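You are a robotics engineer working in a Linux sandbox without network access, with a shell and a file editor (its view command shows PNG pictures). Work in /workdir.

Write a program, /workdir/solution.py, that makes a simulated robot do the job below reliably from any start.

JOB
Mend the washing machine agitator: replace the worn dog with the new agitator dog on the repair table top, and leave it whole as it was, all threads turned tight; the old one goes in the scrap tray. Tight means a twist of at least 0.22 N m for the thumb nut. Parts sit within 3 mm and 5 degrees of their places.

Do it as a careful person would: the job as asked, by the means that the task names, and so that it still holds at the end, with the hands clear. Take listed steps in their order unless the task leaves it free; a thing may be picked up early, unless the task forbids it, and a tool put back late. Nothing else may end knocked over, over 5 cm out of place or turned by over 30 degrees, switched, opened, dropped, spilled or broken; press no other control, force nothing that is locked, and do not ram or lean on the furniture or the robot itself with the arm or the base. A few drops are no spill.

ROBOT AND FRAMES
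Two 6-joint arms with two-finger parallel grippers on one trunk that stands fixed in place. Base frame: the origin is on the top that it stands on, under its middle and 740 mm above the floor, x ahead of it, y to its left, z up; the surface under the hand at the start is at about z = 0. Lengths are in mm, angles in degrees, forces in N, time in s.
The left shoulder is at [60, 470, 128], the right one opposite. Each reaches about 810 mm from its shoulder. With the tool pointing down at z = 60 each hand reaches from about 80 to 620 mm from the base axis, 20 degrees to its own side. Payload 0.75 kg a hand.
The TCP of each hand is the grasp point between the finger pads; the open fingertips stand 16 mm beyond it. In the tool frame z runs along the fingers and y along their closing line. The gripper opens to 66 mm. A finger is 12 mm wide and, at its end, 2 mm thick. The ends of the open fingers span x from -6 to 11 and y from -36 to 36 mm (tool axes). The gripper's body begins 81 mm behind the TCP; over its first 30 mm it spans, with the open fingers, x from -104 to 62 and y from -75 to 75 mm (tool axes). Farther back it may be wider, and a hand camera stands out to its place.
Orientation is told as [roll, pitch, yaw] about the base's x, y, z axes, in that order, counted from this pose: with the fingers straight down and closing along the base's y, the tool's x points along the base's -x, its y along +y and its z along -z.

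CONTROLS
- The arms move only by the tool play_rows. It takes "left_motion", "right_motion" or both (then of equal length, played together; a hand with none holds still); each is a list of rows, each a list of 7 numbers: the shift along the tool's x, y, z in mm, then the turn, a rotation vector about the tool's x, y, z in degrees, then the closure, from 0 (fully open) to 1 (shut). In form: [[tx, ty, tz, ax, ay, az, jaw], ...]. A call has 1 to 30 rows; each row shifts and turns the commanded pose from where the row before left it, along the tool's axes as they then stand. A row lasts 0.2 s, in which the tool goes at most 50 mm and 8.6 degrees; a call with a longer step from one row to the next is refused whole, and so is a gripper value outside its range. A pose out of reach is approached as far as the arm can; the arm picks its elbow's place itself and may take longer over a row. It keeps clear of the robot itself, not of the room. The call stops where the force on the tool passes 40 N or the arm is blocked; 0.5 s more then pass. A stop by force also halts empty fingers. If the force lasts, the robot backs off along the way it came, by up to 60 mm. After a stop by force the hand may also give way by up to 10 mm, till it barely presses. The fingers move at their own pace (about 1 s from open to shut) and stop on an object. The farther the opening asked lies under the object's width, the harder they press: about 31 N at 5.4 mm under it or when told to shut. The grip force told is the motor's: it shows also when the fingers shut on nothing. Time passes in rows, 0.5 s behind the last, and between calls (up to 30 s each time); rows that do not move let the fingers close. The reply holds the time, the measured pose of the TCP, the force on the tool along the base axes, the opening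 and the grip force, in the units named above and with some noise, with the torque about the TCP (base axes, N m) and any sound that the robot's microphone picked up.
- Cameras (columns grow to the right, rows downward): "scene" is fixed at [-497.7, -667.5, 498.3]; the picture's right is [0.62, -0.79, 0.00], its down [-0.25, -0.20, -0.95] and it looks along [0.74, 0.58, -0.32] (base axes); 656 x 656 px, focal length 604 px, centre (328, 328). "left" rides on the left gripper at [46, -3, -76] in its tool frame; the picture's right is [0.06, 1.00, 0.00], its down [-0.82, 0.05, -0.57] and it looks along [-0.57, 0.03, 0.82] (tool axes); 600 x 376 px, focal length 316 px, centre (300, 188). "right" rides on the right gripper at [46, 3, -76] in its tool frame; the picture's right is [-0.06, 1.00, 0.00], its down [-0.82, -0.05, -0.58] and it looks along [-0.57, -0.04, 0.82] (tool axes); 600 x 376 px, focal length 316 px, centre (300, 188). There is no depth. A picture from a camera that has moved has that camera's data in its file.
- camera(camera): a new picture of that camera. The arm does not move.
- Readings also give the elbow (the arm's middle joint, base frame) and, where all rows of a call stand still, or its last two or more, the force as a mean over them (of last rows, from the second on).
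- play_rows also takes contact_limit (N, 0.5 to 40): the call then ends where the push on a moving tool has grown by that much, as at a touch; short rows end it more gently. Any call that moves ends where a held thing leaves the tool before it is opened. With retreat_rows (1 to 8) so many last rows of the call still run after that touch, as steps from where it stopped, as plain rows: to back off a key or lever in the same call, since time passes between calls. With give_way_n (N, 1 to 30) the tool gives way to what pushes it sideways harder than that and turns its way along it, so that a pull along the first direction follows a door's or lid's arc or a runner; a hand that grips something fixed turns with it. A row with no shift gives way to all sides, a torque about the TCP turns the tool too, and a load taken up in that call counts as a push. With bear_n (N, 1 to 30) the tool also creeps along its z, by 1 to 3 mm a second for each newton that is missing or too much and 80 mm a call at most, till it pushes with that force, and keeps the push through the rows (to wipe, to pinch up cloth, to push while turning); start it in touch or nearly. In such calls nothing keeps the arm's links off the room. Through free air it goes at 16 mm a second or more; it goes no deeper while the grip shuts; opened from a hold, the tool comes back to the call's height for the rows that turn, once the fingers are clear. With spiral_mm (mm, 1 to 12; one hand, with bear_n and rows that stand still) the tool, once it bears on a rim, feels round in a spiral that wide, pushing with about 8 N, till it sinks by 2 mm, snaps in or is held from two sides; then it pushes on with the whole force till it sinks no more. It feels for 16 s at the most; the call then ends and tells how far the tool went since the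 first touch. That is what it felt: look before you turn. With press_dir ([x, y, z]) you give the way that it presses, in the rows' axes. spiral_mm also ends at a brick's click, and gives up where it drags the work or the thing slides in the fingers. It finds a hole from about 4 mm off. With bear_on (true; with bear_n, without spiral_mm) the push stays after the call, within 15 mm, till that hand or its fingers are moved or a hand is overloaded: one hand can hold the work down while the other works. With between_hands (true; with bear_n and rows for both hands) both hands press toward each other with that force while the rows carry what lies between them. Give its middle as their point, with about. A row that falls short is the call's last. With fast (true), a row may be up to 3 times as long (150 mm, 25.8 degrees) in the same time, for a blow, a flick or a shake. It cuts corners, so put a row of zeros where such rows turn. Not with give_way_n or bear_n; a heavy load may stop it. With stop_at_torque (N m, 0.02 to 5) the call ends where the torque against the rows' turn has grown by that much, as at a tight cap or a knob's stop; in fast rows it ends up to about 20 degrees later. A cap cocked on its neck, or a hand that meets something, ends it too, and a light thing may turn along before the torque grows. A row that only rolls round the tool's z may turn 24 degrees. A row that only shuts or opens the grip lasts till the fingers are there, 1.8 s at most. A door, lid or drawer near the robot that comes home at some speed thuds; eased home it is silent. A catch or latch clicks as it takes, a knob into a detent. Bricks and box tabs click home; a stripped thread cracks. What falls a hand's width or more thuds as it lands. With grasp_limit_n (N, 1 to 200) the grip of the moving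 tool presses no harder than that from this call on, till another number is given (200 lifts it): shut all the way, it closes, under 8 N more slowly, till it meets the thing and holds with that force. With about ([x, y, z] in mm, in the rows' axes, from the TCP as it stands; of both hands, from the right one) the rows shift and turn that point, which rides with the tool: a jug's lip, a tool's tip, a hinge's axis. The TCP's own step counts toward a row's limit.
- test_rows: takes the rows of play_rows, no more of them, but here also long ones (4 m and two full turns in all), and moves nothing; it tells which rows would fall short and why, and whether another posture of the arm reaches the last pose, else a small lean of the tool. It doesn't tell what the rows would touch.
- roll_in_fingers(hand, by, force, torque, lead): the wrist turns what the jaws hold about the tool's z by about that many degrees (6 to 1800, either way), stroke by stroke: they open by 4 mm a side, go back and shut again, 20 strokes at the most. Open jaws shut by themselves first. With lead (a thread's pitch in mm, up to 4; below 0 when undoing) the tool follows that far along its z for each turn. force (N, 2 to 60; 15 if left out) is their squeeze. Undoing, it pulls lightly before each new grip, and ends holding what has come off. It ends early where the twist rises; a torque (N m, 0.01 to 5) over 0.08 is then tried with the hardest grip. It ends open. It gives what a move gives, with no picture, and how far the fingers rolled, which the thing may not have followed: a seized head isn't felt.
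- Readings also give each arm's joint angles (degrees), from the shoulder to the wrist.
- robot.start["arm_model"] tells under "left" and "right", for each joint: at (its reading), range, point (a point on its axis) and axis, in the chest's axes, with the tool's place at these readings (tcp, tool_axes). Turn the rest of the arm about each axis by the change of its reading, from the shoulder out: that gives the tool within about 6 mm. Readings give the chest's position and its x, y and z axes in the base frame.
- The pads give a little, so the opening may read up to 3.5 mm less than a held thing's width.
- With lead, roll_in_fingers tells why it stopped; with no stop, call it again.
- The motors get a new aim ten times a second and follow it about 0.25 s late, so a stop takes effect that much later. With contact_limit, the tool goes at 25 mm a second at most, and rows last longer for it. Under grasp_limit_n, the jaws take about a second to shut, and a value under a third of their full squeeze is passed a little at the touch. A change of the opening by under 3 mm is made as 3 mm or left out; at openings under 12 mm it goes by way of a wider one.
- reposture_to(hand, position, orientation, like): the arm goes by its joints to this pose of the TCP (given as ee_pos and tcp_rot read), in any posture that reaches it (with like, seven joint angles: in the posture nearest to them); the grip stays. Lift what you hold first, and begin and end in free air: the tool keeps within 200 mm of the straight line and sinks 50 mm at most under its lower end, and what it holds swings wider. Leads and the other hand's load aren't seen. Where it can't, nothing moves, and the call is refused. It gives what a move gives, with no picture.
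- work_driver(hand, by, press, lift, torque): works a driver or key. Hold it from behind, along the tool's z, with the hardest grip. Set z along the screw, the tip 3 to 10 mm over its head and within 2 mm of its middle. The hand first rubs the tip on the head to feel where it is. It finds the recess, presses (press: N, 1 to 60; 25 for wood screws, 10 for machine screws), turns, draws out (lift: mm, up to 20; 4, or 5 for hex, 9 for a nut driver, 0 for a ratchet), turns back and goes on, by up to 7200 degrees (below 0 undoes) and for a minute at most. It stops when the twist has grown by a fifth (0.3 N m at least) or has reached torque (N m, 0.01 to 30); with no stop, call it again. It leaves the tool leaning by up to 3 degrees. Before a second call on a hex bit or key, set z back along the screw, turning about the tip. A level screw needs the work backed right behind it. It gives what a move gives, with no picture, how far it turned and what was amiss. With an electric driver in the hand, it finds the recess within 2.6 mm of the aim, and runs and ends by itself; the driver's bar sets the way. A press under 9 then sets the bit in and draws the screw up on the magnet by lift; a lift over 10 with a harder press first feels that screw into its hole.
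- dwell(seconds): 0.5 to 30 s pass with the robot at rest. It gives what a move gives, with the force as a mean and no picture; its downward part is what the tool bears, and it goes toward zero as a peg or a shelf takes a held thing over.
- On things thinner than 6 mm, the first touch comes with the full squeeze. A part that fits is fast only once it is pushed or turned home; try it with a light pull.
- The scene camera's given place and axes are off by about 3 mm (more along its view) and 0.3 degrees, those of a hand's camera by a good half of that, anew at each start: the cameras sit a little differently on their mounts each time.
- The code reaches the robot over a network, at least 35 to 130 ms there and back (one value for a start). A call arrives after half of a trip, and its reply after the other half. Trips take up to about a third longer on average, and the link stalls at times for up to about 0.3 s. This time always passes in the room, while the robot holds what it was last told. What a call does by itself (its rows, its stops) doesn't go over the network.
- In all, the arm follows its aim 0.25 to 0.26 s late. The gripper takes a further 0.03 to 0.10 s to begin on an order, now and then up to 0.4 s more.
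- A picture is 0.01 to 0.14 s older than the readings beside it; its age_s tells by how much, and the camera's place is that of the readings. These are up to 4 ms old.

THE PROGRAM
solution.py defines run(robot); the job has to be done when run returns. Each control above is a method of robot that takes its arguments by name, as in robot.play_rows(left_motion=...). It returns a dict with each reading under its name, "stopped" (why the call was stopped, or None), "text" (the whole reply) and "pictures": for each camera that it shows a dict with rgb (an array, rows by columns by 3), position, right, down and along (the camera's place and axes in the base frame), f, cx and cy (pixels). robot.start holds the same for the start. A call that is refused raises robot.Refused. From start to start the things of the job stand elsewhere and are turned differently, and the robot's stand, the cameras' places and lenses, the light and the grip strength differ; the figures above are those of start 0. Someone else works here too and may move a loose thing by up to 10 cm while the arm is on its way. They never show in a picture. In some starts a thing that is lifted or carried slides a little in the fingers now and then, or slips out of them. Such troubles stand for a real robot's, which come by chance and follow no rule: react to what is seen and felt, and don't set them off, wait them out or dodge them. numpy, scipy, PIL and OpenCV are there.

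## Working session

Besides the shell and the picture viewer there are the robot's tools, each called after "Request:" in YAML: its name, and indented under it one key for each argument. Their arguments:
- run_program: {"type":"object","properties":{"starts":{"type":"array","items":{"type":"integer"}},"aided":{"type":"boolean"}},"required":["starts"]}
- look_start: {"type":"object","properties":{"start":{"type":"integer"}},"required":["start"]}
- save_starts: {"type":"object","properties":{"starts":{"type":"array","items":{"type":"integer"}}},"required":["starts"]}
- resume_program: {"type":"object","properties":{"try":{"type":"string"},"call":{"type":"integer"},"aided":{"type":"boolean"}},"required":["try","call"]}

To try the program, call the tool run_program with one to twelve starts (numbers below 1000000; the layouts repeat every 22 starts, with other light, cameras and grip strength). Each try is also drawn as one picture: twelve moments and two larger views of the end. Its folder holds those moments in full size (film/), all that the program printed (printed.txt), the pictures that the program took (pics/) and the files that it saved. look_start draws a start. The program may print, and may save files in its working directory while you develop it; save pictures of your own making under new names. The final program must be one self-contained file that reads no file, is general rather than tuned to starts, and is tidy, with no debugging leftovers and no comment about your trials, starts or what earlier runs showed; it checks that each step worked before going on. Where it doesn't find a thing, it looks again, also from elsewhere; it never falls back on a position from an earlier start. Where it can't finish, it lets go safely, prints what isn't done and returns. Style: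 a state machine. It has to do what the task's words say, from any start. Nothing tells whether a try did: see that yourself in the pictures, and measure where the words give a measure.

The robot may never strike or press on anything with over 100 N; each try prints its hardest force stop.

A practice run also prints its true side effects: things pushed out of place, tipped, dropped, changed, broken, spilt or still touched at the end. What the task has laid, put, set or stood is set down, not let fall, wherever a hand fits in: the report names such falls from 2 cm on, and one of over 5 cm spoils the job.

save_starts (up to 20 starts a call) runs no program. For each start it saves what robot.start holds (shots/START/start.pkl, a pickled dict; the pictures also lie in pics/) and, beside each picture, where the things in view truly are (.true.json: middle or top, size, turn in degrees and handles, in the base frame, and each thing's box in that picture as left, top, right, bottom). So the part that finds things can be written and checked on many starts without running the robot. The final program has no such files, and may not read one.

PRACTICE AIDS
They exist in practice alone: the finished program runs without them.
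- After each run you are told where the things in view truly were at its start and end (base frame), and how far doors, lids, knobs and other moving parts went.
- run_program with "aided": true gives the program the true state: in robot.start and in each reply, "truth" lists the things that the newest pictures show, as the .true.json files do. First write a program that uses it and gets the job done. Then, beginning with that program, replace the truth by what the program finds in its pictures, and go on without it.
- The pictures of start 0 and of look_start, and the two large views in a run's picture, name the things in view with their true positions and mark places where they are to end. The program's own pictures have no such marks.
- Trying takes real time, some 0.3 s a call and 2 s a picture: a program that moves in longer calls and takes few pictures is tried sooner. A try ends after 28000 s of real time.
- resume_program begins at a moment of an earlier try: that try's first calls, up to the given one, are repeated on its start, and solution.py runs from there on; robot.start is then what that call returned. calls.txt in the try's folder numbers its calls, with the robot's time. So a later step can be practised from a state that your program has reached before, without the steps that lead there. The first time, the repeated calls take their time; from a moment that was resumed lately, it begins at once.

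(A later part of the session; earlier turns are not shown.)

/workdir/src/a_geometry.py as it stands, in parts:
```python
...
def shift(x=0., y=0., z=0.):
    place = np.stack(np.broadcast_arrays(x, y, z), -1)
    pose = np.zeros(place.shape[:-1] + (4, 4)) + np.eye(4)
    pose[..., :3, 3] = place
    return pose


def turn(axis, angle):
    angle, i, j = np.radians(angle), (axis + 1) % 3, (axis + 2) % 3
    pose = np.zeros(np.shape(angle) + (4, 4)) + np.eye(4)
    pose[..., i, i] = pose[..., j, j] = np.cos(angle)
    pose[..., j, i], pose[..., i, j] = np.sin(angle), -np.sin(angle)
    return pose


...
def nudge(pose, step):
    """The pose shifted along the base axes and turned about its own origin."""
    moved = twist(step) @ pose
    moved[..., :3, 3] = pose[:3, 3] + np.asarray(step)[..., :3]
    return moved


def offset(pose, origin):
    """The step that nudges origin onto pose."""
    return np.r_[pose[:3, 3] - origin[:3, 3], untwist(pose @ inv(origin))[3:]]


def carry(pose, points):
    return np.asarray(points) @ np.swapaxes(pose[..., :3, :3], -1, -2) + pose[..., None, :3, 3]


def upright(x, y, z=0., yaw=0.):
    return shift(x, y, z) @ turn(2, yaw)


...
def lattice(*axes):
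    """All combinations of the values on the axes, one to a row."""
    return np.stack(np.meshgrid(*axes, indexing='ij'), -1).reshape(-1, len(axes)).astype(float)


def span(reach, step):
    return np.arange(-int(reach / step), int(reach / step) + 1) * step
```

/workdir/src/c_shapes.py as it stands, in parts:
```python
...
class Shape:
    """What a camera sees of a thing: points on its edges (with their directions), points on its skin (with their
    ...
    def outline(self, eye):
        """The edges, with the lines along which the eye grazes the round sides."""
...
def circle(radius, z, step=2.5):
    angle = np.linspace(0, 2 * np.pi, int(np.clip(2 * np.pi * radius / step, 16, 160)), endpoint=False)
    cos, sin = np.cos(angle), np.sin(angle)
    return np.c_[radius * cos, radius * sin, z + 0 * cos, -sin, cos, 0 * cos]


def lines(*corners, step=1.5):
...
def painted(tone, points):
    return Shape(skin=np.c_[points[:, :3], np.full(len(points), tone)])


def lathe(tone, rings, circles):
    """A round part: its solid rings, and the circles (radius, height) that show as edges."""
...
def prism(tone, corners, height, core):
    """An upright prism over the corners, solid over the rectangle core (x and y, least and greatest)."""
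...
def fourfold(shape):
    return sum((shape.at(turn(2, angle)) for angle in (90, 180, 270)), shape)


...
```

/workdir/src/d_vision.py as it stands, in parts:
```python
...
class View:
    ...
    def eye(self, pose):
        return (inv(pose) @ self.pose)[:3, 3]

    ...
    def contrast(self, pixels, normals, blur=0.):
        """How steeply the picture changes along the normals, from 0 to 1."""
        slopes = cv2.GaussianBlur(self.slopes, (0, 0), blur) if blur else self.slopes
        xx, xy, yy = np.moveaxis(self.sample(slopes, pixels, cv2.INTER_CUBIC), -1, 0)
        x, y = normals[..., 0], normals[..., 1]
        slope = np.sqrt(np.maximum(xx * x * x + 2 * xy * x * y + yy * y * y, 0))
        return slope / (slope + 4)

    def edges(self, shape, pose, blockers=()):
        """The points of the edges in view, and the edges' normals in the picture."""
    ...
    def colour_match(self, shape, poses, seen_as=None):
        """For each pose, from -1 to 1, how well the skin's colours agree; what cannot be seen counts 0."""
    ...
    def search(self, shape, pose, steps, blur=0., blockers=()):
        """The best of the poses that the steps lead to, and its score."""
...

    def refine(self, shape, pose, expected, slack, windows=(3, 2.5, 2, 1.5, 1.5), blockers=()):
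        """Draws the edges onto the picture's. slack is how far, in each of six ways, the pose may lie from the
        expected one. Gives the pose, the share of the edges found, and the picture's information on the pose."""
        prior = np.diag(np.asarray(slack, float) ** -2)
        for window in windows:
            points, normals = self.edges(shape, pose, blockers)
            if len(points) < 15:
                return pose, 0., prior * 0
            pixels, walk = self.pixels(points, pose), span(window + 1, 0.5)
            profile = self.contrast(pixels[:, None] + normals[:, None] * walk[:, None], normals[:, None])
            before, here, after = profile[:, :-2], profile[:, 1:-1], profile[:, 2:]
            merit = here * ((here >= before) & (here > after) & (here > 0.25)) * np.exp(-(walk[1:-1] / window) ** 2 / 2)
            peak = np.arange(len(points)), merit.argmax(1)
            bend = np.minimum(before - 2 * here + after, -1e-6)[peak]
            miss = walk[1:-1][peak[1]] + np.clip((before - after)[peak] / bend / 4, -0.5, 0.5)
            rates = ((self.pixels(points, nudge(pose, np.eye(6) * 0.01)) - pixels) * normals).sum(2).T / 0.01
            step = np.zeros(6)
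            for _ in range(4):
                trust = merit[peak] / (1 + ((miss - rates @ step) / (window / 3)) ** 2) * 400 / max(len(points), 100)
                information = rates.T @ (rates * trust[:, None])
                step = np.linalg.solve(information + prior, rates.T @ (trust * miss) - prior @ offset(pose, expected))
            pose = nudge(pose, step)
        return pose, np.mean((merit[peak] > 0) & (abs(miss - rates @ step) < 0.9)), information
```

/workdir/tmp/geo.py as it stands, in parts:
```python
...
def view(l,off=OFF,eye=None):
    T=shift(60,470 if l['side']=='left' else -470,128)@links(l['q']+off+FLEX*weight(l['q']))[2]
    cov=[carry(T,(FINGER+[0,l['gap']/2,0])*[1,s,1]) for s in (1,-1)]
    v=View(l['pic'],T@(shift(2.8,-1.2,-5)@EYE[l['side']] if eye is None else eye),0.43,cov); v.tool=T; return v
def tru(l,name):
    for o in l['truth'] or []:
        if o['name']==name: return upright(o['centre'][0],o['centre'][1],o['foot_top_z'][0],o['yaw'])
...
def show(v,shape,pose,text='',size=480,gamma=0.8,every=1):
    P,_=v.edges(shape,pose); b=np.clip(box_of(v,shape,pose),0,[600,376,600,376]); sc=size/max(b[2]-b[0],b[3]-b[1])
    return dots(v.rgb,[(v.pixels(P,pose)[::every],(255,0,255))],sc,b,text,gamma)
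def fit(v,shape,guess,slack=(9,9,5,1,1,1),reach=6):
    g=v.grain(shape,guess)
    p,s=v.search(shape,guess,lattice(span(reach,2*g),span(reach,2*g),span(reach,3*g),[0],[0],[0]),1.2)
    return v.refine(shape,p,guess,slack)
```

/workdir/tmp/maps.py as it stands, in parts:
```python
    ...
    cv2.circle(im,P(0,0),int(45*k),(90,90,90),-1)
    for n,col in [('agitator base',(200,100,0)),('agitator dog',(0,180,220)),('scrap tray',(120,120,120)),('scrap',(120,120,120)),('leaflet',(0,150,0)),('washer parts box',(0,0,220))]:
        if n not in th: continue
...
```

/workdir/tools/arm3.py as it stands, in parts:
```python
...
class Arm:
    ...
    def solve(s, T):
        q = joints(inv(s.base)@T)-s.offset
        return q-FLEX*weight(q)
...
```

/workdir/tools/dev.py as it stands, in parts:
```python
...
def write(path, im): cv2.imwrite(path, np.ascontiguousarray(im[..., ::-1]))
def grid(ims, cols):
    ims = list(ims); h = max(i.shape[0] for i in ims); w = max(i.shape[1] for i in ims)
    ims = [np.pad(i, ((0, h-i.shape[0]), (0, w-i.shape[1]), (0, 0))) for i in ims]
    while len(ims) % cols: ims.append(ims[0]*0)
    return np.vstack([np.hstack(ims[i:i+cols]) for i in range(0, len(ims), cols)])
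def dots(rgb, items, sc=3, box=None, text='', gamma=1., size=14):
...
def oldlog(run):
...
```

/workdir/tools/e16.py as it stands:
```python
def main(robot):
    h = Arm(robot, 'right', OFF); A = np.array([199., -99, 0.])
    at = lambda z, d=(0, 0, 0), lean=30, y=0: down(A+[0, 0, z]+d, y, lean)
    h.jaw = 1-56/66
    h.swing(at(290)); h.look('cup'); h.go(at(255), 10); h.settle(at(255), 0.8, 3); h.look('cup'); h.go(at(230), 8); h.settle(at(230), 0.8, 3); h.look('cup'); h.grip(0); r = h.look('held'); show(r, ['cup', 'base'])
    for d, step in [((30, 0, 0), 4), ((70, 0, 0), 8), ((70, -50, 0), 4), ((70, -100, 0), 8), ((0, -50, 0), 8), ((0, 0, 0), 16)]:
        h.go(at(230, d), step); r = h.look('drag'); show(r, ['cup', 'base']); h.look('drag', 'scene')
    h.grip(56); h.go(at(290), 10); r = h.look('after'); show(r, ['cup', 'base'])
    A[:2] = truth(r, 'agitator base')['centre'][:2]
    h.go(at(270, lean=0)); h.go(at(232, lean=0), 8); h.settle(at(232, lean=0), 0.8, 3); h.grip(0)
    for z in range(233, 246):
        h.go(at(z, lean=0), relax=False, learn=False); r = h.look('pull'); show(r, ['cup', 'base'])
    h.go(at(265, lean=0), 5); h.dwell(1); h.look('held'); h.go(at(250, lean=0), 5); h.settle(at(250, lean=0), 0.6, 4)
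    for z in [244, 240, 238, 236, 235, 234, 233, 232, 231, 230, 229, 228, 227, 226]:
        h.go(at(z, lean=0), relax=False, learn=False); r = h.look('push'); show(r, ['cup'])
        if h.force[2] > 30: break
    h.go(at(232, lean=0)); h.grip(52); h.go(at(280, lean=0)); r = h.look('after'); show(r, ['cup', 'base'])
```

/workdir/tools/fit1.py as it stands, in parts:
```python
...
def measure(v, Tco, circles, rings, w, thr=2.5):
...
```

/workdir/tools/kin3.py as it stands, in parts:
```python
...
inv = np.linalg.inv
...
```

View /workdir/tmp/m.png

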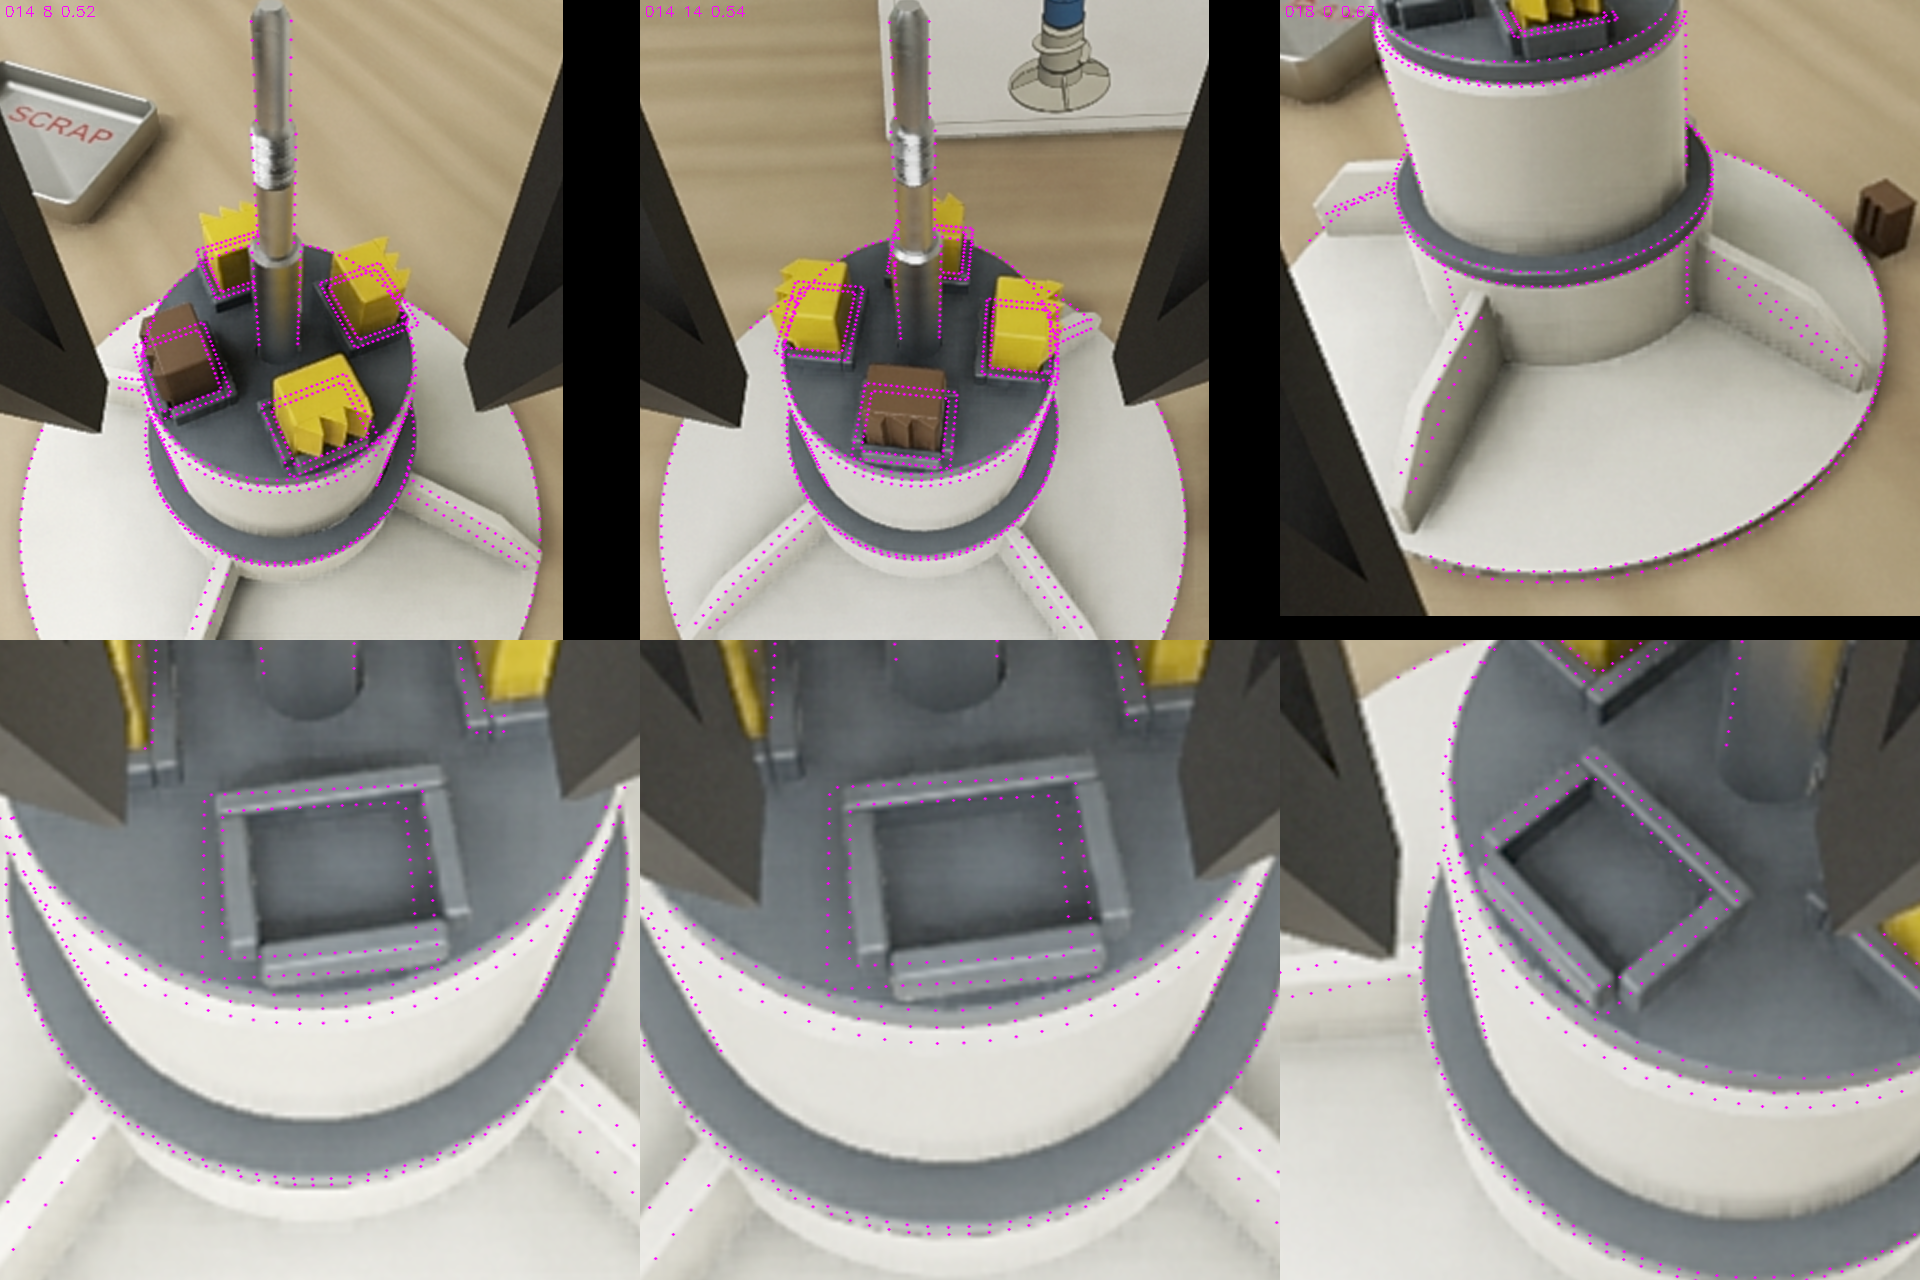

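```bash
cd /workdir && python3 - <<'EOF'
s=open('src/d_vision.py').read()
a=s.index("    def refine(self")
s=s[:a]+'''    def measure(self, pixels, normals, window):
        """How far along each normal the nearest clear edge lies, and its merit (0 where there is none)."""
        walk = span(window + 1, 0.5)
        profile = self.contrast(pixels[:, None] + normals[:, None] * walk[:, None], normals[:, None])
        before, here, after, walk = profile[:, :-2], profile[:, 1:-1], profile[:, 2:], walk[1:-1]
        merit = here * ((here >= before) & (here > after) & (here > 0.22)) * np.exp(-(walk / window) ** 2 / 2)
        peak = np.arange(len(pixels)), merit.argmax(1)
        bend = np.minimum(before - 2 * here + after, -1e-6)[peak]
        return walk[peak[1]] + np.clip((before - after)[peak] / bend / 4, -0.5, 0.5), merit[peak]

    def refine(self, shape, pose, expected, slack, windows=(3, 2.5, 2, 1.5, 1.5), blockers=()):
        """Draws the edges onto the picture's. slack is how far, in each of six ways, the pose may lie from the
        expected one. Gives the pose, the share of the edges found, and the picture's information on the pose."""
        prior = np.diag(np.asarray(slack, float) ** -2)
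        for window in windows:
            points, normals = self.edges(shape, pose, blockers)
            if len(points) < 15:
                return pose, 0., prior * 0
            pixels = self.pixels(points, pose)
            miss, merit = self.measure(pixels, normals, window)
            rates = ((self.pixels(points, nudge(pose, np.eye(6) * 0.01)) - pixels) * normals).sum(2).T / 0.01
            step = np.zeros(6)
            for _ in range(4):
                trust = merit / (1 + ((miss - rates @ step) / (window / 3)) ** 2) * 400 / max(len(points), 100)
                information = rates.T @ (rates * trust[:, None])
                step = np.linalg.solve(information + prior, rates.T @ (trust * miss) - prior @ offset(pose, expected))
            pose = nudge(pose, step)
        return pose, np.mean((merit > 0) & (abs(miss - rates @ step) < 0.9)), information


'''
open('src/d_vision.py','w').write(s)
EOF
cat >> tmp/geo.py <<'EOF'
def adjust(build, P0, obs, sigma=1.0, windows=(3,2.5,2,2,1.5,1.5,1.5,1.5), slack=(9,9,3,.6,.6,3)):
    """obs: list of [view, pose, blockers]; P0: dict of parameters"""
    names=list(P0); x0=np.array([P0[k] for k in names],float); x=x0.copy(); n=len(x); E=[o[1] for o in obs]
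    pr=np.diag(np.array(slack,float)**-2)
    for w in windows:
        S=build(**dict(zip(names,x))); D=[]
        for e in np.eye(n):
            for h in (1e-3,-1e-3):
                S2=build(**dict(zip(names,x+e*h)))
                if len(S2.edges)==len(S.edges): break
            D.append((S2,h))
        H=np.eye(n)/sigma**2; b=-(x-x0)/sigma**2; keep=[]; allr=[]; Q=[]
        for o,ex in zip(obs,E):
            v,pose=o[:2]; eye=v.eye(pose); full=S.outline(eye)[:,:3]; P,N=v.edges(S,pose,o[2] if len(o)>2 else ())
            idx=np.array([np.abs(full-p).sum(1).argmin() for p in P]); uv=v.pixels(P,pose); miss,merit=v.measure(uv,N,w)
            A=((v.pixels(P,nudge(pose,np.eye(6)*.01))-uv)*N).sum(2).T/.01
            B=[]
            for S2,h in D:
                f2=S2.outline(eye)[:,:3]; B.append(((v.pixels(f2[idx],pose)-uv)*N).sum(1)/h if len(f2)==len(full) else 0*miss)
            B=np.array(B).T; t=merit/(1+(miss/(w/2.5))**2)*400/max(len(P),100)
            AA=A.T@(A*t[:,None])+pr; AB=A.T@(B*t[:,None]); Ab=A.T@(t*miss)-pr@offset(pose,ex)
            H+=B.T@(B*t[:,None])-AB.T@np.linalg.solve(AA,AB); b+=B.T@(t*miss)-AB.T@np.linalg.solve(AA,Ab); keep.append((AA,AB,Ab)); allr.append(miss[merit>0]); Q.append(np.mean((merit>0)&(abs(miss)<.9)))
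        dx=np.linalg.solve(H,b); x+=dx
        for o,(AA,AB,Ab) in zip(obs,keep): o[1]=nudge(o[1],np.linalg.solve(AA,Ab-AB@dx))
    sd=np.sqrt(np.diag(inv(H)))
    print(' '.join(f'{k}={v:.2f}({s:.2f})' for k,v,s in zip(names,x,sd)),'| med',np.median(abs(np.concatenate(allr))).round(2),'q',np.round(Q,2))
    print('   offsets',np.array([offset(o[1],e) for o,e in zip(obs,E)]).mean(0))
    return build(**dict(zip(names,x)))
def gather(runs,name,shape,minq=0.45,slack=(9,9,5,1,1,3),yaws=(0,),maxn=40,maxd=330,cond=None):
    obs=[]
    for r in runs:
        for i,l in enumerate(oldlog(r+'_start0')):
            if l['gap']<10 or (cond and not cond(l)): continue
            v=view(l)
            for o in l['truth'] or []:
                if o['name']!=name: continue
                g=upright(o['centre'][0],o['centre'][1],o['foot_top_z'][0],o['yaw'])
                if norm(v.eye(g))>maxd or len(v.edges(shape,g)[0])<40: continue
                p,q,I=max((fit(v,shape,g@turn(2,y),slack,4) for y in yaws),key=lambda f:f[1])
                if q>minq and v.colour_match(shape,p[None],p)[0]>0.2: obs.append([v,p,(),f'{r}/{i}'])
    print(name,len(obs)); return obs[::len(obs)//maxn+1]
EOF
cat > tmp/t.py <<'EOF'
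exec(open('/workdir/tmp/geo.py').read())
ims=[]
def go(build,P0,obs,k=4,**kw):
    S=adjust(build,P0,obs,**kw)
    for o in obs[::max(1,len(obs)//k)][:k]: ims.append(show(o[0],S,o[1],o[3]))
    return S
ret=lambda a,b,c,d,e,f,g,h: lathe(SLATE, [(4.5, 45, 0, a), (b, d, a, c), (4.5, f, a, 20)], [(45, a), (45, h), (b, c), (d, e), (f, 20), (g, 20)])
go(ret,dict(a=5,b=33,c=13,d=37,e=12,f=19.5,g=4.5,h=0),gather(['013','018'],'retainer plate',RETAINER,0.6))
slv=lambda a,b,c,d,e: lathe(PALE, [(b, a, c, 96), (b, 45, 70, c), (41, 45, 0, 70)], [(a, 96), (b, 96), (45, c), (d,e), (45, 0)])
go(slv,dict(a=24,b=15.5,c=80,d=43,e=81),gather(['013','014'],'auger sleeve',SLEEVE,0.55,cond=lambda l:not any(o['name']=='retainer plate' and o['centre'][2]>150 for o in l['truth'])))
cup=lambda a,b,c,d,e,f,g,h: lathe(BLUE, [(b, 42, 0, a), (0, 38, 10, 38), (0, d, 38, e), (0, 12, e, 73)], [(42, a), (b, c), (d, e), (f, 73), (42, 0),(g,h)])
go(cup,dict(a=51,b=38,c=51.5,d=15.3,e=69.7,f=12.2,g=15,h=40),gather(['008','009','021'],'softener cup',CUP,0.7))
def nut(a,b,c,d,e):
    ring=lambda z,k: lines(*[((17-k if i%2==0 else a-k)*np.cos(np.radians(15*i+e)),(17-k if i%2==0 else a-k)*np.sin(np.radians(15*i+e)),z) for i in range(25)],step=2.2)
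    return lathe(RED,[(4.5,16.2,0,18)],[(b,18)])+ring(c,0)+ring(d,0)
go(nut,dict(a=15.9,b=4.2,c=17.3,d=0.5,e=0),gather(['011','012','013','018','019'],'thumb nut',nut(15.9,4.2,17.3,.5,0),0.55,yaws=(0,7.5,15,22.5)),slack=(9,9,3,.6,.6,10))
write('tmp/m.png',grid(ims,4))
EOF
python3 tmp/t.py
```

```text
retainer plate 15
a=5.21(0.09) b=32.87(0.02) c=12.67(0.06) d=37.08(0.02) e=11.22(0.10) f=20.11(0.02) g=4.35(0.04) h=5.21(0.09) | med 0.13 q [0.73 0.96 0.97 0.92 0.95 0.95 0.94 0.97 0.91 0.95 0.97 0.95 0.97 0.75 0.74]
   offsets [ 0.02  0.03  0.01  0.14 -0.13 -0.02]
auger sleeve 10
a=23.99(0.03) b=15.81(0.03) c=79.25(0.12) d=42.97(0.03) e=81.61(0.12) | med 0.24 q [0.78 0.83 0.83 0.84 0.85 0.91 0.93 0.86 0.85 0.76]
   offsets [-0.01  0.07  0.71 -0.02  0.03  0.  ]
softener cup 70
a=51.42(0.06) b=37.95(0.01) c=51.85(0.05) d=15.16(0.01) e=69.93(0.05) f=12.07(0.02) g=15.21(0.03) h=41.36(0.14) | med 0.14 q [0.95 0.96 0.94 0.95 0.93 0.88 0.95 0.93 0.94 0.94 0.94 0.95 0.89 0.94 0.92 0.99 0.97 0.98 0.99 0.99 0.99 0.92 0.93 0.92 0.92 0.91 0.92 0.93 0.91 0.92 0.93 0.92 0.92
 0.91 0.91]
   offsets [-0.02 -0.03 -0.29 -0.05  0.01 -0.01]
thumb nut 30
a=16.25(0.02) b=4.19(0.01) c=17.93(0.03) d=1.65(0.10) e=0.05(0.87) | med 0.35 q [0.68 0.61 0.6  0.69 0.71 0.85 0.75 0.74 0.8  0.74 0.82 0.8  0.85 0.82 0.8  0.82 0.85 0.81 0.9  0.75 0.75 0.8  0.78 0.75 0.7  0.8  0.75 0.67 0.72 0.62]
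   offsets [-0.01 -0.01 -1.16  0.12  0.07 -0.39]
```

View /workdir/tmp/m.png

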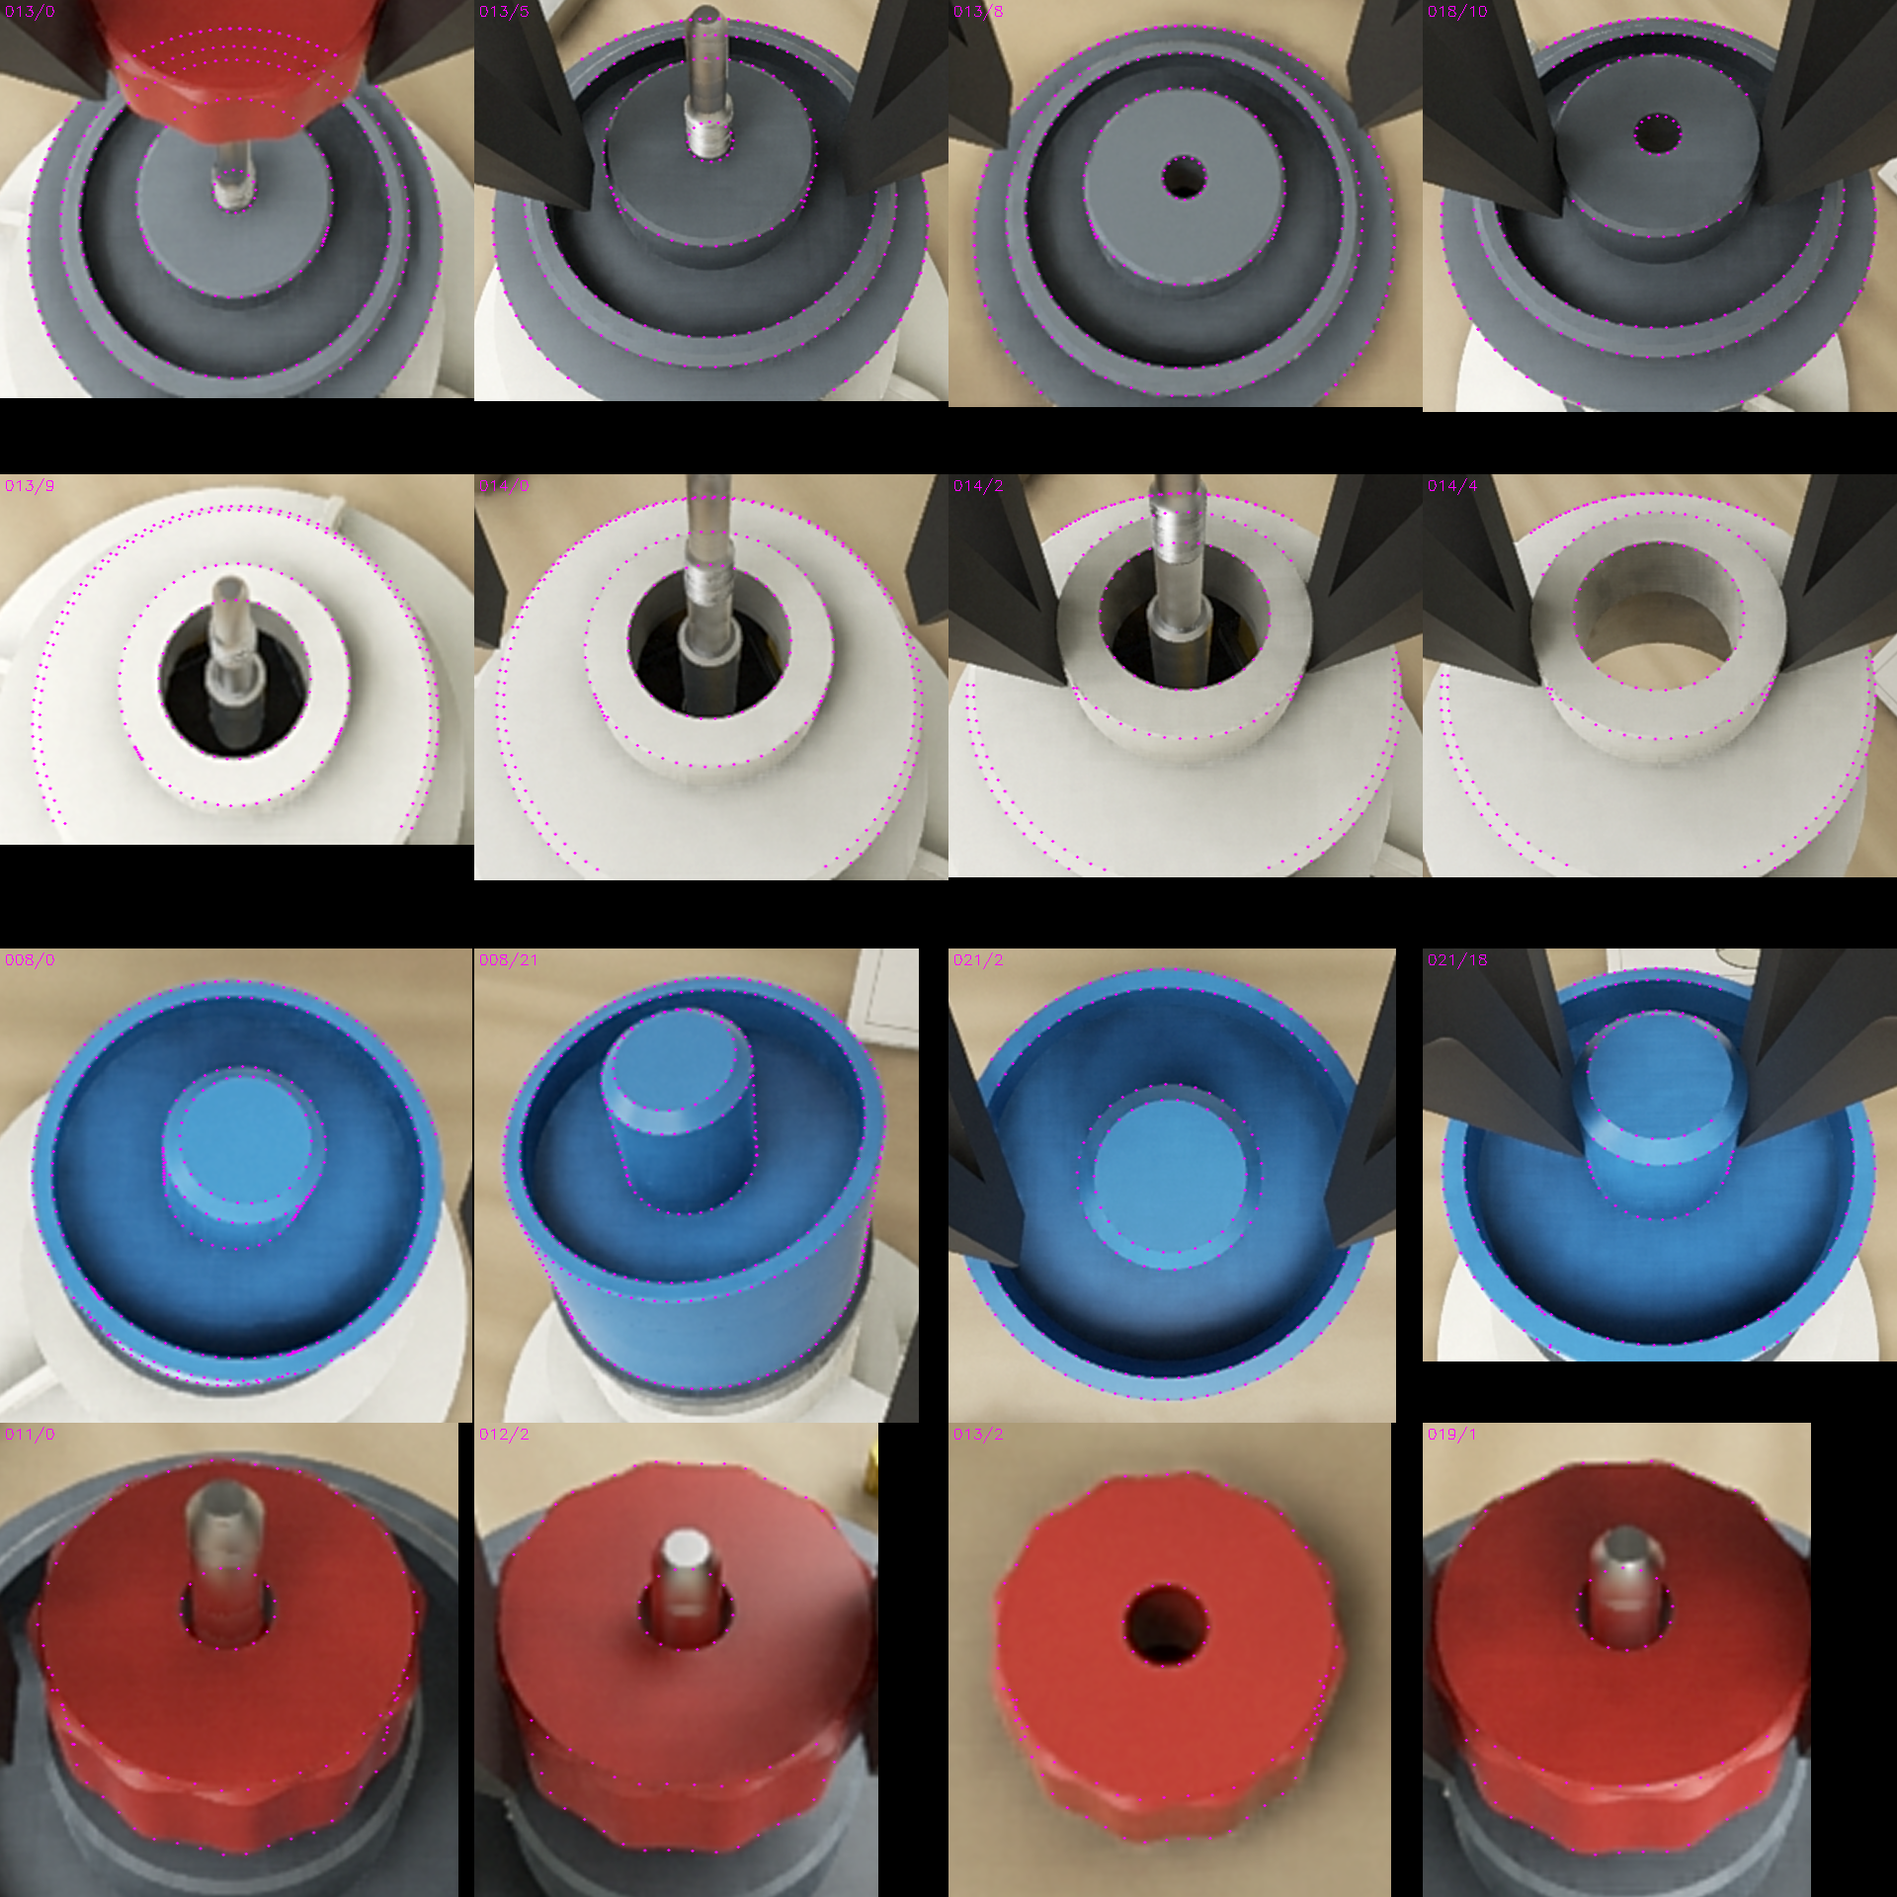

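```bash
cd /workdir && cat > tmp/t.py <<'EOF'
exec(open('/workdir/tmp/geo.py').read())
ims=[]
def go(build,P0,obs,k=4,**kw):
    S=adjust(build,P0,obs,**kw)
    for o in obs[::max(1,len(obs)//k)][:k]: ims.append(show(o[0],S,o[1],o[3],gamma=0.7))
    return S
nos=lambda l: not any(o['name'] in('auger sleeve','retainer plate') and o['centre'][2]>100 for o in l['truth'])
def base(rim,hub,hz,col,cz,t,z1,r2,z2,z3,k):
    rib=lines((50,-t,z1),(r2,-t,z2),(108,-t,z3),step=4)+lines((50,t,z1),(r2,t,z2),(108,t,z3),step=4)
    return (lathe(PALE, [(0, 110, 0, rim), (0, hub, rim, 55), (0, col, 60, 107)], [(110, rim), (110, 0), (hub,hz), (col,cz)])
        + lathe(SLATE, [(40, 48, 55, 60),(0,k,107,112)], [(48, 60), (48, 55),(k,112),(k,107)]) + fourfold(rib.at(turn(2, 45)))+STUD)
P=dict(rim=4,hub=47,hz=14,col=40,cz=60,t=2.5,z1=52,r2=92,z2=36,z3=14,k=38)
obs=gather(['014','017','018'],'agitator base',base(**P),0.45,cond=nos,maxd=420)
go(base,P,obs,sigma=3,windows=(5,4,3,3,2,2,1.5,1.5))
def dg(root,tip,ty,back,w,tone=YELLOW):
    teeth=[c for y in (-1,0,1) for c in ((root,(y-.5)*w*2/3),(tip,(y-.5)*w*2/3+ty))]
    return prism(tone,[(back,-w),*teeth,(root,w),(back,w)],22,(back,-9,root,9))
L=oldlog('014_start0')
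for i in (5,6,8,10,14,16):
    l=L[i]; v=view(l)
    for o in l['truth']:
        if o['name']=='agitator dog':
            g=upright(o['centre'][0],o['centre'][1],o['foot_top_z'][0],o['yaw']); S=dg(4,8,5,-8,9)
            if len(v.edges(S,g)[0])<40 or norm(v.eye(g))>160 or len(ims)>=16: continue
            p,q,I=fit(v,S,g,(9,9,3,1,1,3),3); ims.append(show(v,S,p,f'{i} {q:.2f}'))
write('tmp/m.png',grid(ims,4))
EOF
python3 tmp/t.py
```

```text
agitator base 37
rim=6.08(0.10) hub=46.84(0.05) hz=11.94(0.42) col=40.40(0.02) cz=59.16(0.18) t=2.64(0.03) z1=48.39(0.17) r2=85.86(0.45) z2=38.00(0.28) z3=17.43(0.30) k=38.41(0.03) | med 0.39 q [0.63 0.66 0.83 0.71 0.79 0.68 0.82 0.7  0.77 0.74 0.81 0.77 0.76 0.72 0.71 0.75 0.71 0.71 0.69 0.75 0.71 0.69 0.7  0.7  0.76 0.79 0.77 0.85 0.78 0.76 0.77 0.71 0.74
 0.82 0.82 0.76 0.82]
   offsets [ 0.14 -0.11 -1.53  0.    0.21  0.24]/workdir/src/d_vision.py:84: RuntimeWarning: invalid value encountered in divide
  return total / len(skin)
```

View /workdir/tmp/m.png

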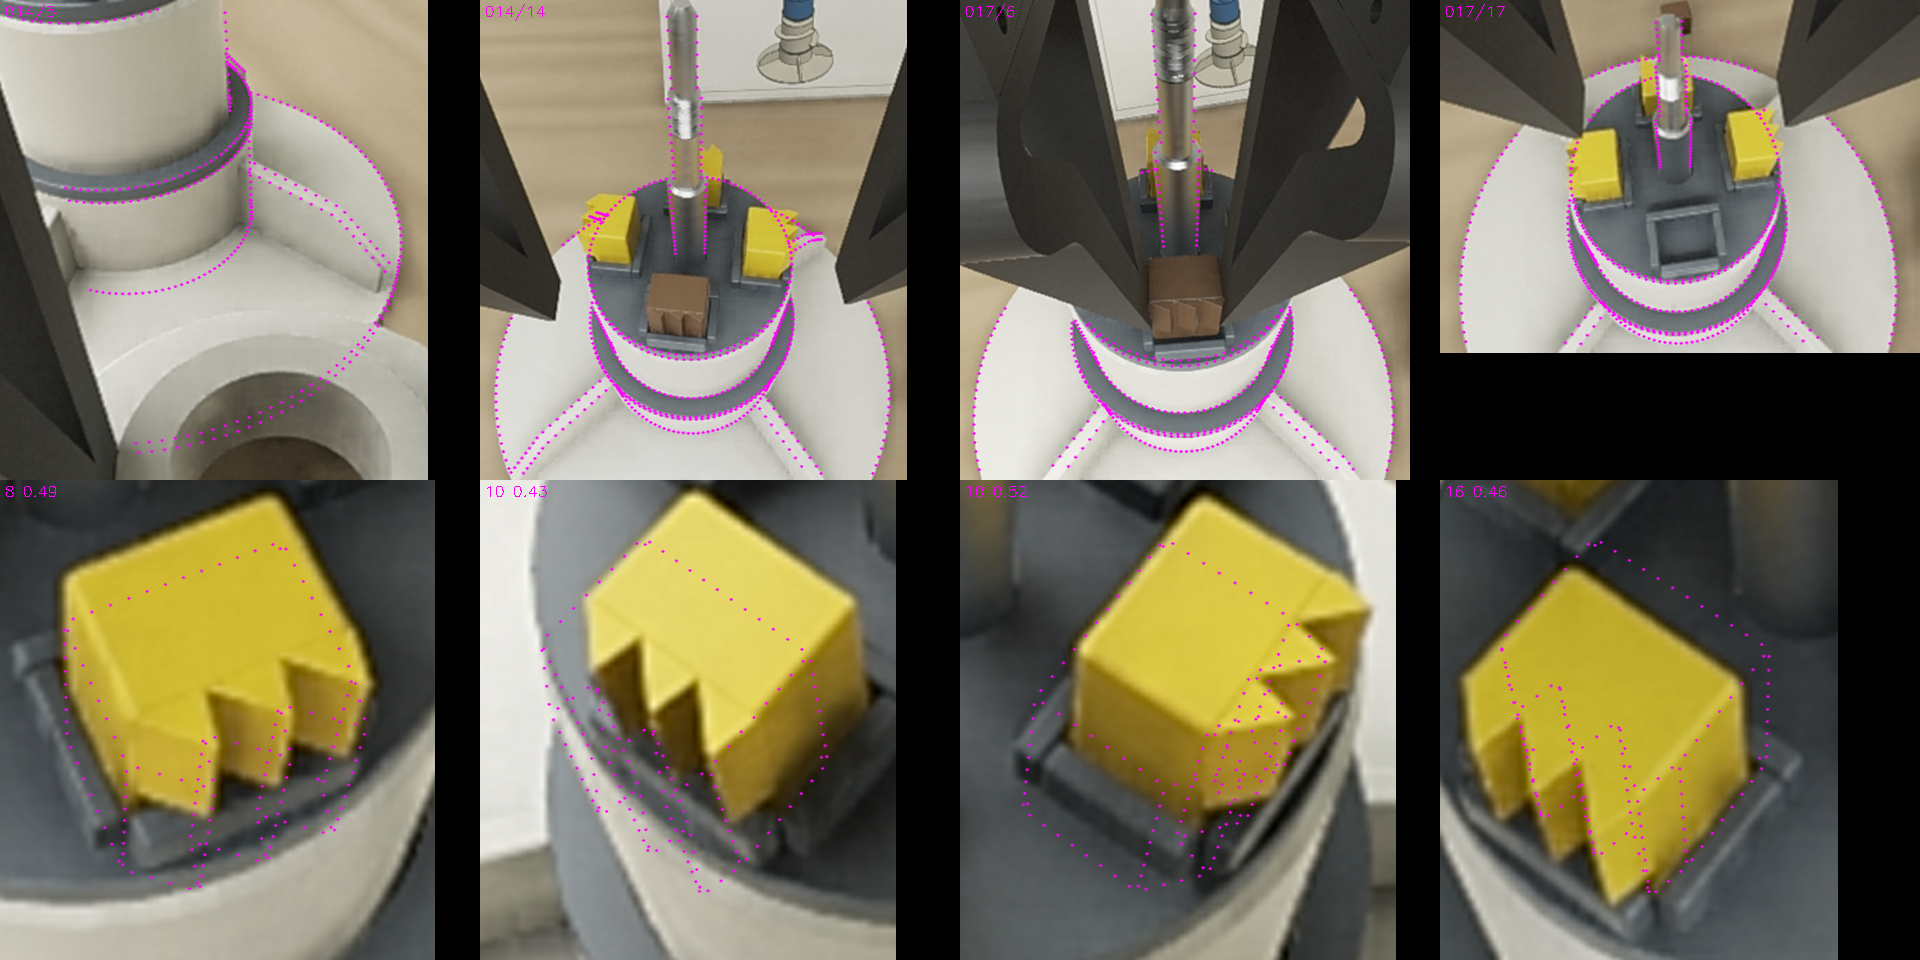

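```bash
cd /workdir && cat > tmp/t.py <<'EOF'
exec(open('/workdir/tmp/geo.py').read())
ims=[]
def go(build,P0,obs,k=4,**kw):
    S=adjust(build,P0,obs,**kw)
    for o in obs[::max(1,len(obs)//k)][:k]: ims.append(show(o[0],S,o[1],o[3],gamma=0.7))
    return S
def dg(root,tip,ty,tz,w=9,tone=YELLOW):
    S=Shape(boxes=[(np.eye(4),np.array([-7,-9,0.]),np.array([root,9,22.]))])+painted(tone,lattice([-5,0,5],[-7,0,7],[10,15,21]))
    teeth=[c for y in (-9,-3,3) for c in ((root,y),(tip,y+ty))]+[(root,9)]
    S+=lines(*[(x,y,22) for x,y in [(-7,-9),*teeth,(-7,9),(-7,-9)]])+lines(*[(x,y,tz) for x,y in teeth])
    S+=lines(*[(x,y,0) for x,y in [(-7,-9),(root,-9),(root,9),(-7,9),(-7,-9)]])
    for x,y in teeth[1:-1]: S+=lines((x,y,tz),(x,y,22),step=2.5)
    for x,y in [(-7,-9),(root,-9),(root,9),(-7,9)]: S+=lines((x,y,0),(x,y,22),step=2.5)
    return S
wall=Shape(boxes=[(np.eye(4),np.array([-9,-11,-2.]),np.array([9,11,5.]))])
P=dict(root=7,tip=12,ty=3,tz=9); obs=[]
for r in ('014','017','018'):
  for i,l in enumerate(oldlog(r+'_start0')):
    if l['gap']<60 and i<17: continue
    v=view(l)
    for o in l['truth']:
        if o['name']=='agitator dog':
            g=upright(o['centre'][0],o['centre'][1],o['foot_top_z'][0],o['yaw'])@shift(-1,0,0); S=dg(**P)
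            if len(v.edges(S,g)[0])<60 or norm(v.eye(g))>215: continue
            bl=[(wall,g)] if g[2,3]>50 else []
            p,s=v.search(S,g,lattice(span(4,.5),span(4,.5),[-1,0,1],[0],[0],[-3,0,3]),0.8,bl); p,q,I=v.refine(S,p,g,(9,9,1,.5,.5,3),blockers=bl)
            if q>0.55: obs.append([v,p,bl,f'{r}/{i}']); print(offset(p,g),round(q,2),end='; ')
go(dg,P,obs,8,sigma=2,slack=(9,9,1,.5,.5,3))
nos=lambda l: not any(o['name'] in('auger sleeve','retainer plate') and o['centre'][2]>100 for o in l['truth'])
def car(k,xi,xo,yi,t,h,ho):
    p=lines((xo,-yi,h),(xi,-yi,h),(xi,yi,h),(xo,yi,h))+lines((xo,-yi-t,h),(xi-t,-yi-t,h),(xi-t,yi+t,h),(xo,yi+t,h))+lines((xo,-yi,ho),(xo,yi,ho))+lines((xo+t,-yi,ho),(xo+t,yi,ho))
    return lathe(SLATE,[(0,k,107,112)],[(k,112)])+fourfold(p)+Shape(rings=[(0,40,0,107),(40,48,55,60)],edges=np.r_[circle(48,60),circle(110,6)])+STUD
P=dict(k=38.4,xi=20,xo=35.5,yi=10,t=2.5,h=118,ho=118); obs=[]; S=car(**P)
for r in ('014','017','018'):
  for i,l in enumerate(oldlog(r+'_start0')):
    if l['gap']<30 or not nos(l): continue
    v=view(l); g=tru(l,'agitator base')
    if g is None or norm(v.eye(g@shift(z=112)))>200: continue
    bl=[(dg(7,12,3,9),upright(o['centre'][0],o['centre'][1],112,o['yaw'])) for o in l['truth'] if 'dog' in o['name'] and o['centre'][2]>100 and 'carrier' not in o['name']]
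    p,s=v.search(S,g,lattice(span(3,.6),span(3,.6),[-2,-1,0,1],[0],[0],span(6,1)),0.8,bl); p,q,I=v.refine(S,p,g,(9,9,1,.5,.5,3),blockers=bl); print(r,i,offset(p,g),round(q,2), [o['yaw'] for o in l['truth'] if 'carrier' in o['name']])
    if q>0.5: obs.append([v,p,bl,f'{r}/{i}'])
S=adjust(car,P,obs,sigma=1)
for o in obs[-7:-1][:4]+obs[:4]:
    v,p=o[:2]; P_,_=v.edges(S,p,o[2]); c=v.pixels(carry(p,[[0,-20,118]]))[0]
    ims.append(dots(v.rgb,[(v.pixels(P_,p),(255,0,255))],3,[c[0]-80,c[1]-100,c[0]+80,c[1]+60],o[3],0.6,12))
write('tmp/m.png',grid(ims,4))
EOF
python3 tmp/t.py
```

```text
[-5.01 -4.   -0.05  0.01 -0.61  1.91] 0.56; root=8.30(0.28) tip=11.69(0.41) ty=3.29(0.42) tz=8.63(1.42) | med 0.34 q [0.62]
   offsets [ 0.1  -0.15  0.25 -0.16 -0.48 -0.52]
014 8 [-1.96  0.27 -0.8   0.34  0.09 -0.39] 0.63 [-101.0]
014 10 [-1.19  0.63 -0.98  0.12  0.34  3.14] 0.71 [-101.0]
014 12 [-1.49  1.62 -1.02 -0.31  0.07  0.49] 0.69 [-101.0]
014 14 [-2.43  0.75 -0.91  0.14 -0.05 -2.07] 0.56 [-101.0]
014 16 [-2.85  1.31 -0.93  0.09  0.02  0.83] 0.7 [-101.0]
017 0 [-2.08  1.16 -0.81  0.08 -0.37  1.16] 0.64 [-101.0]
017 1 [-2.52  0.78 -0.44  0.08 -0.3   1.1 ] 0.59 [-101.0]
017 16 [-3.34 -0.61 -0.68 -0.1   0.23  0.  ] 1.0 []
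017 18 [-1.92  0.43 -0.96  0.11  0.1  -0.35] 0.64 [-97.0]
017 19 [-1.61  0.16 -0.88 -0.04 -0.37  5.21] 0.61 [-97.0]
017 20 [-2.4   0.62 -0.96  0.21  0.45 -0.21] 0.59 [-102.0]
017 21 [-2.1   0.63 -0.65  0.22  0.65 -0.09] 0.67 [-102.0]
017 22 [-1.65  0.3  -0.93  0.21 -0.07 -1.41] 0.66 [-102.0]
017 23 [-0.64  0.07 -0.83 -0.12  0.35 -0.63] 0.81 [-103.0]
017 24 [-2.93  0.97 -0.39  0.18  0.28 -0.81] 0.69 [-103.0]
k=38.37(0.04) xi=19.36(0.04) xo=35.33(0.07) yi=9.91(0.03) t=2.67(0.03) h=117.68(0.08) ho=116.05(0.23) | med 0.42 q [0.65 0.67 0.75 0.66 0.7  0.74 0.71 1.   0.68 0.82 0.71 0.79 0.67 0.86 0.86]
   offsets [-0.05  0.03 -0.04  0.01  0.06  0.17]/workdir/src/d_vision.py:84: RuntimeWarning: invalid value encountered in divide
  return total / len(skin)
```

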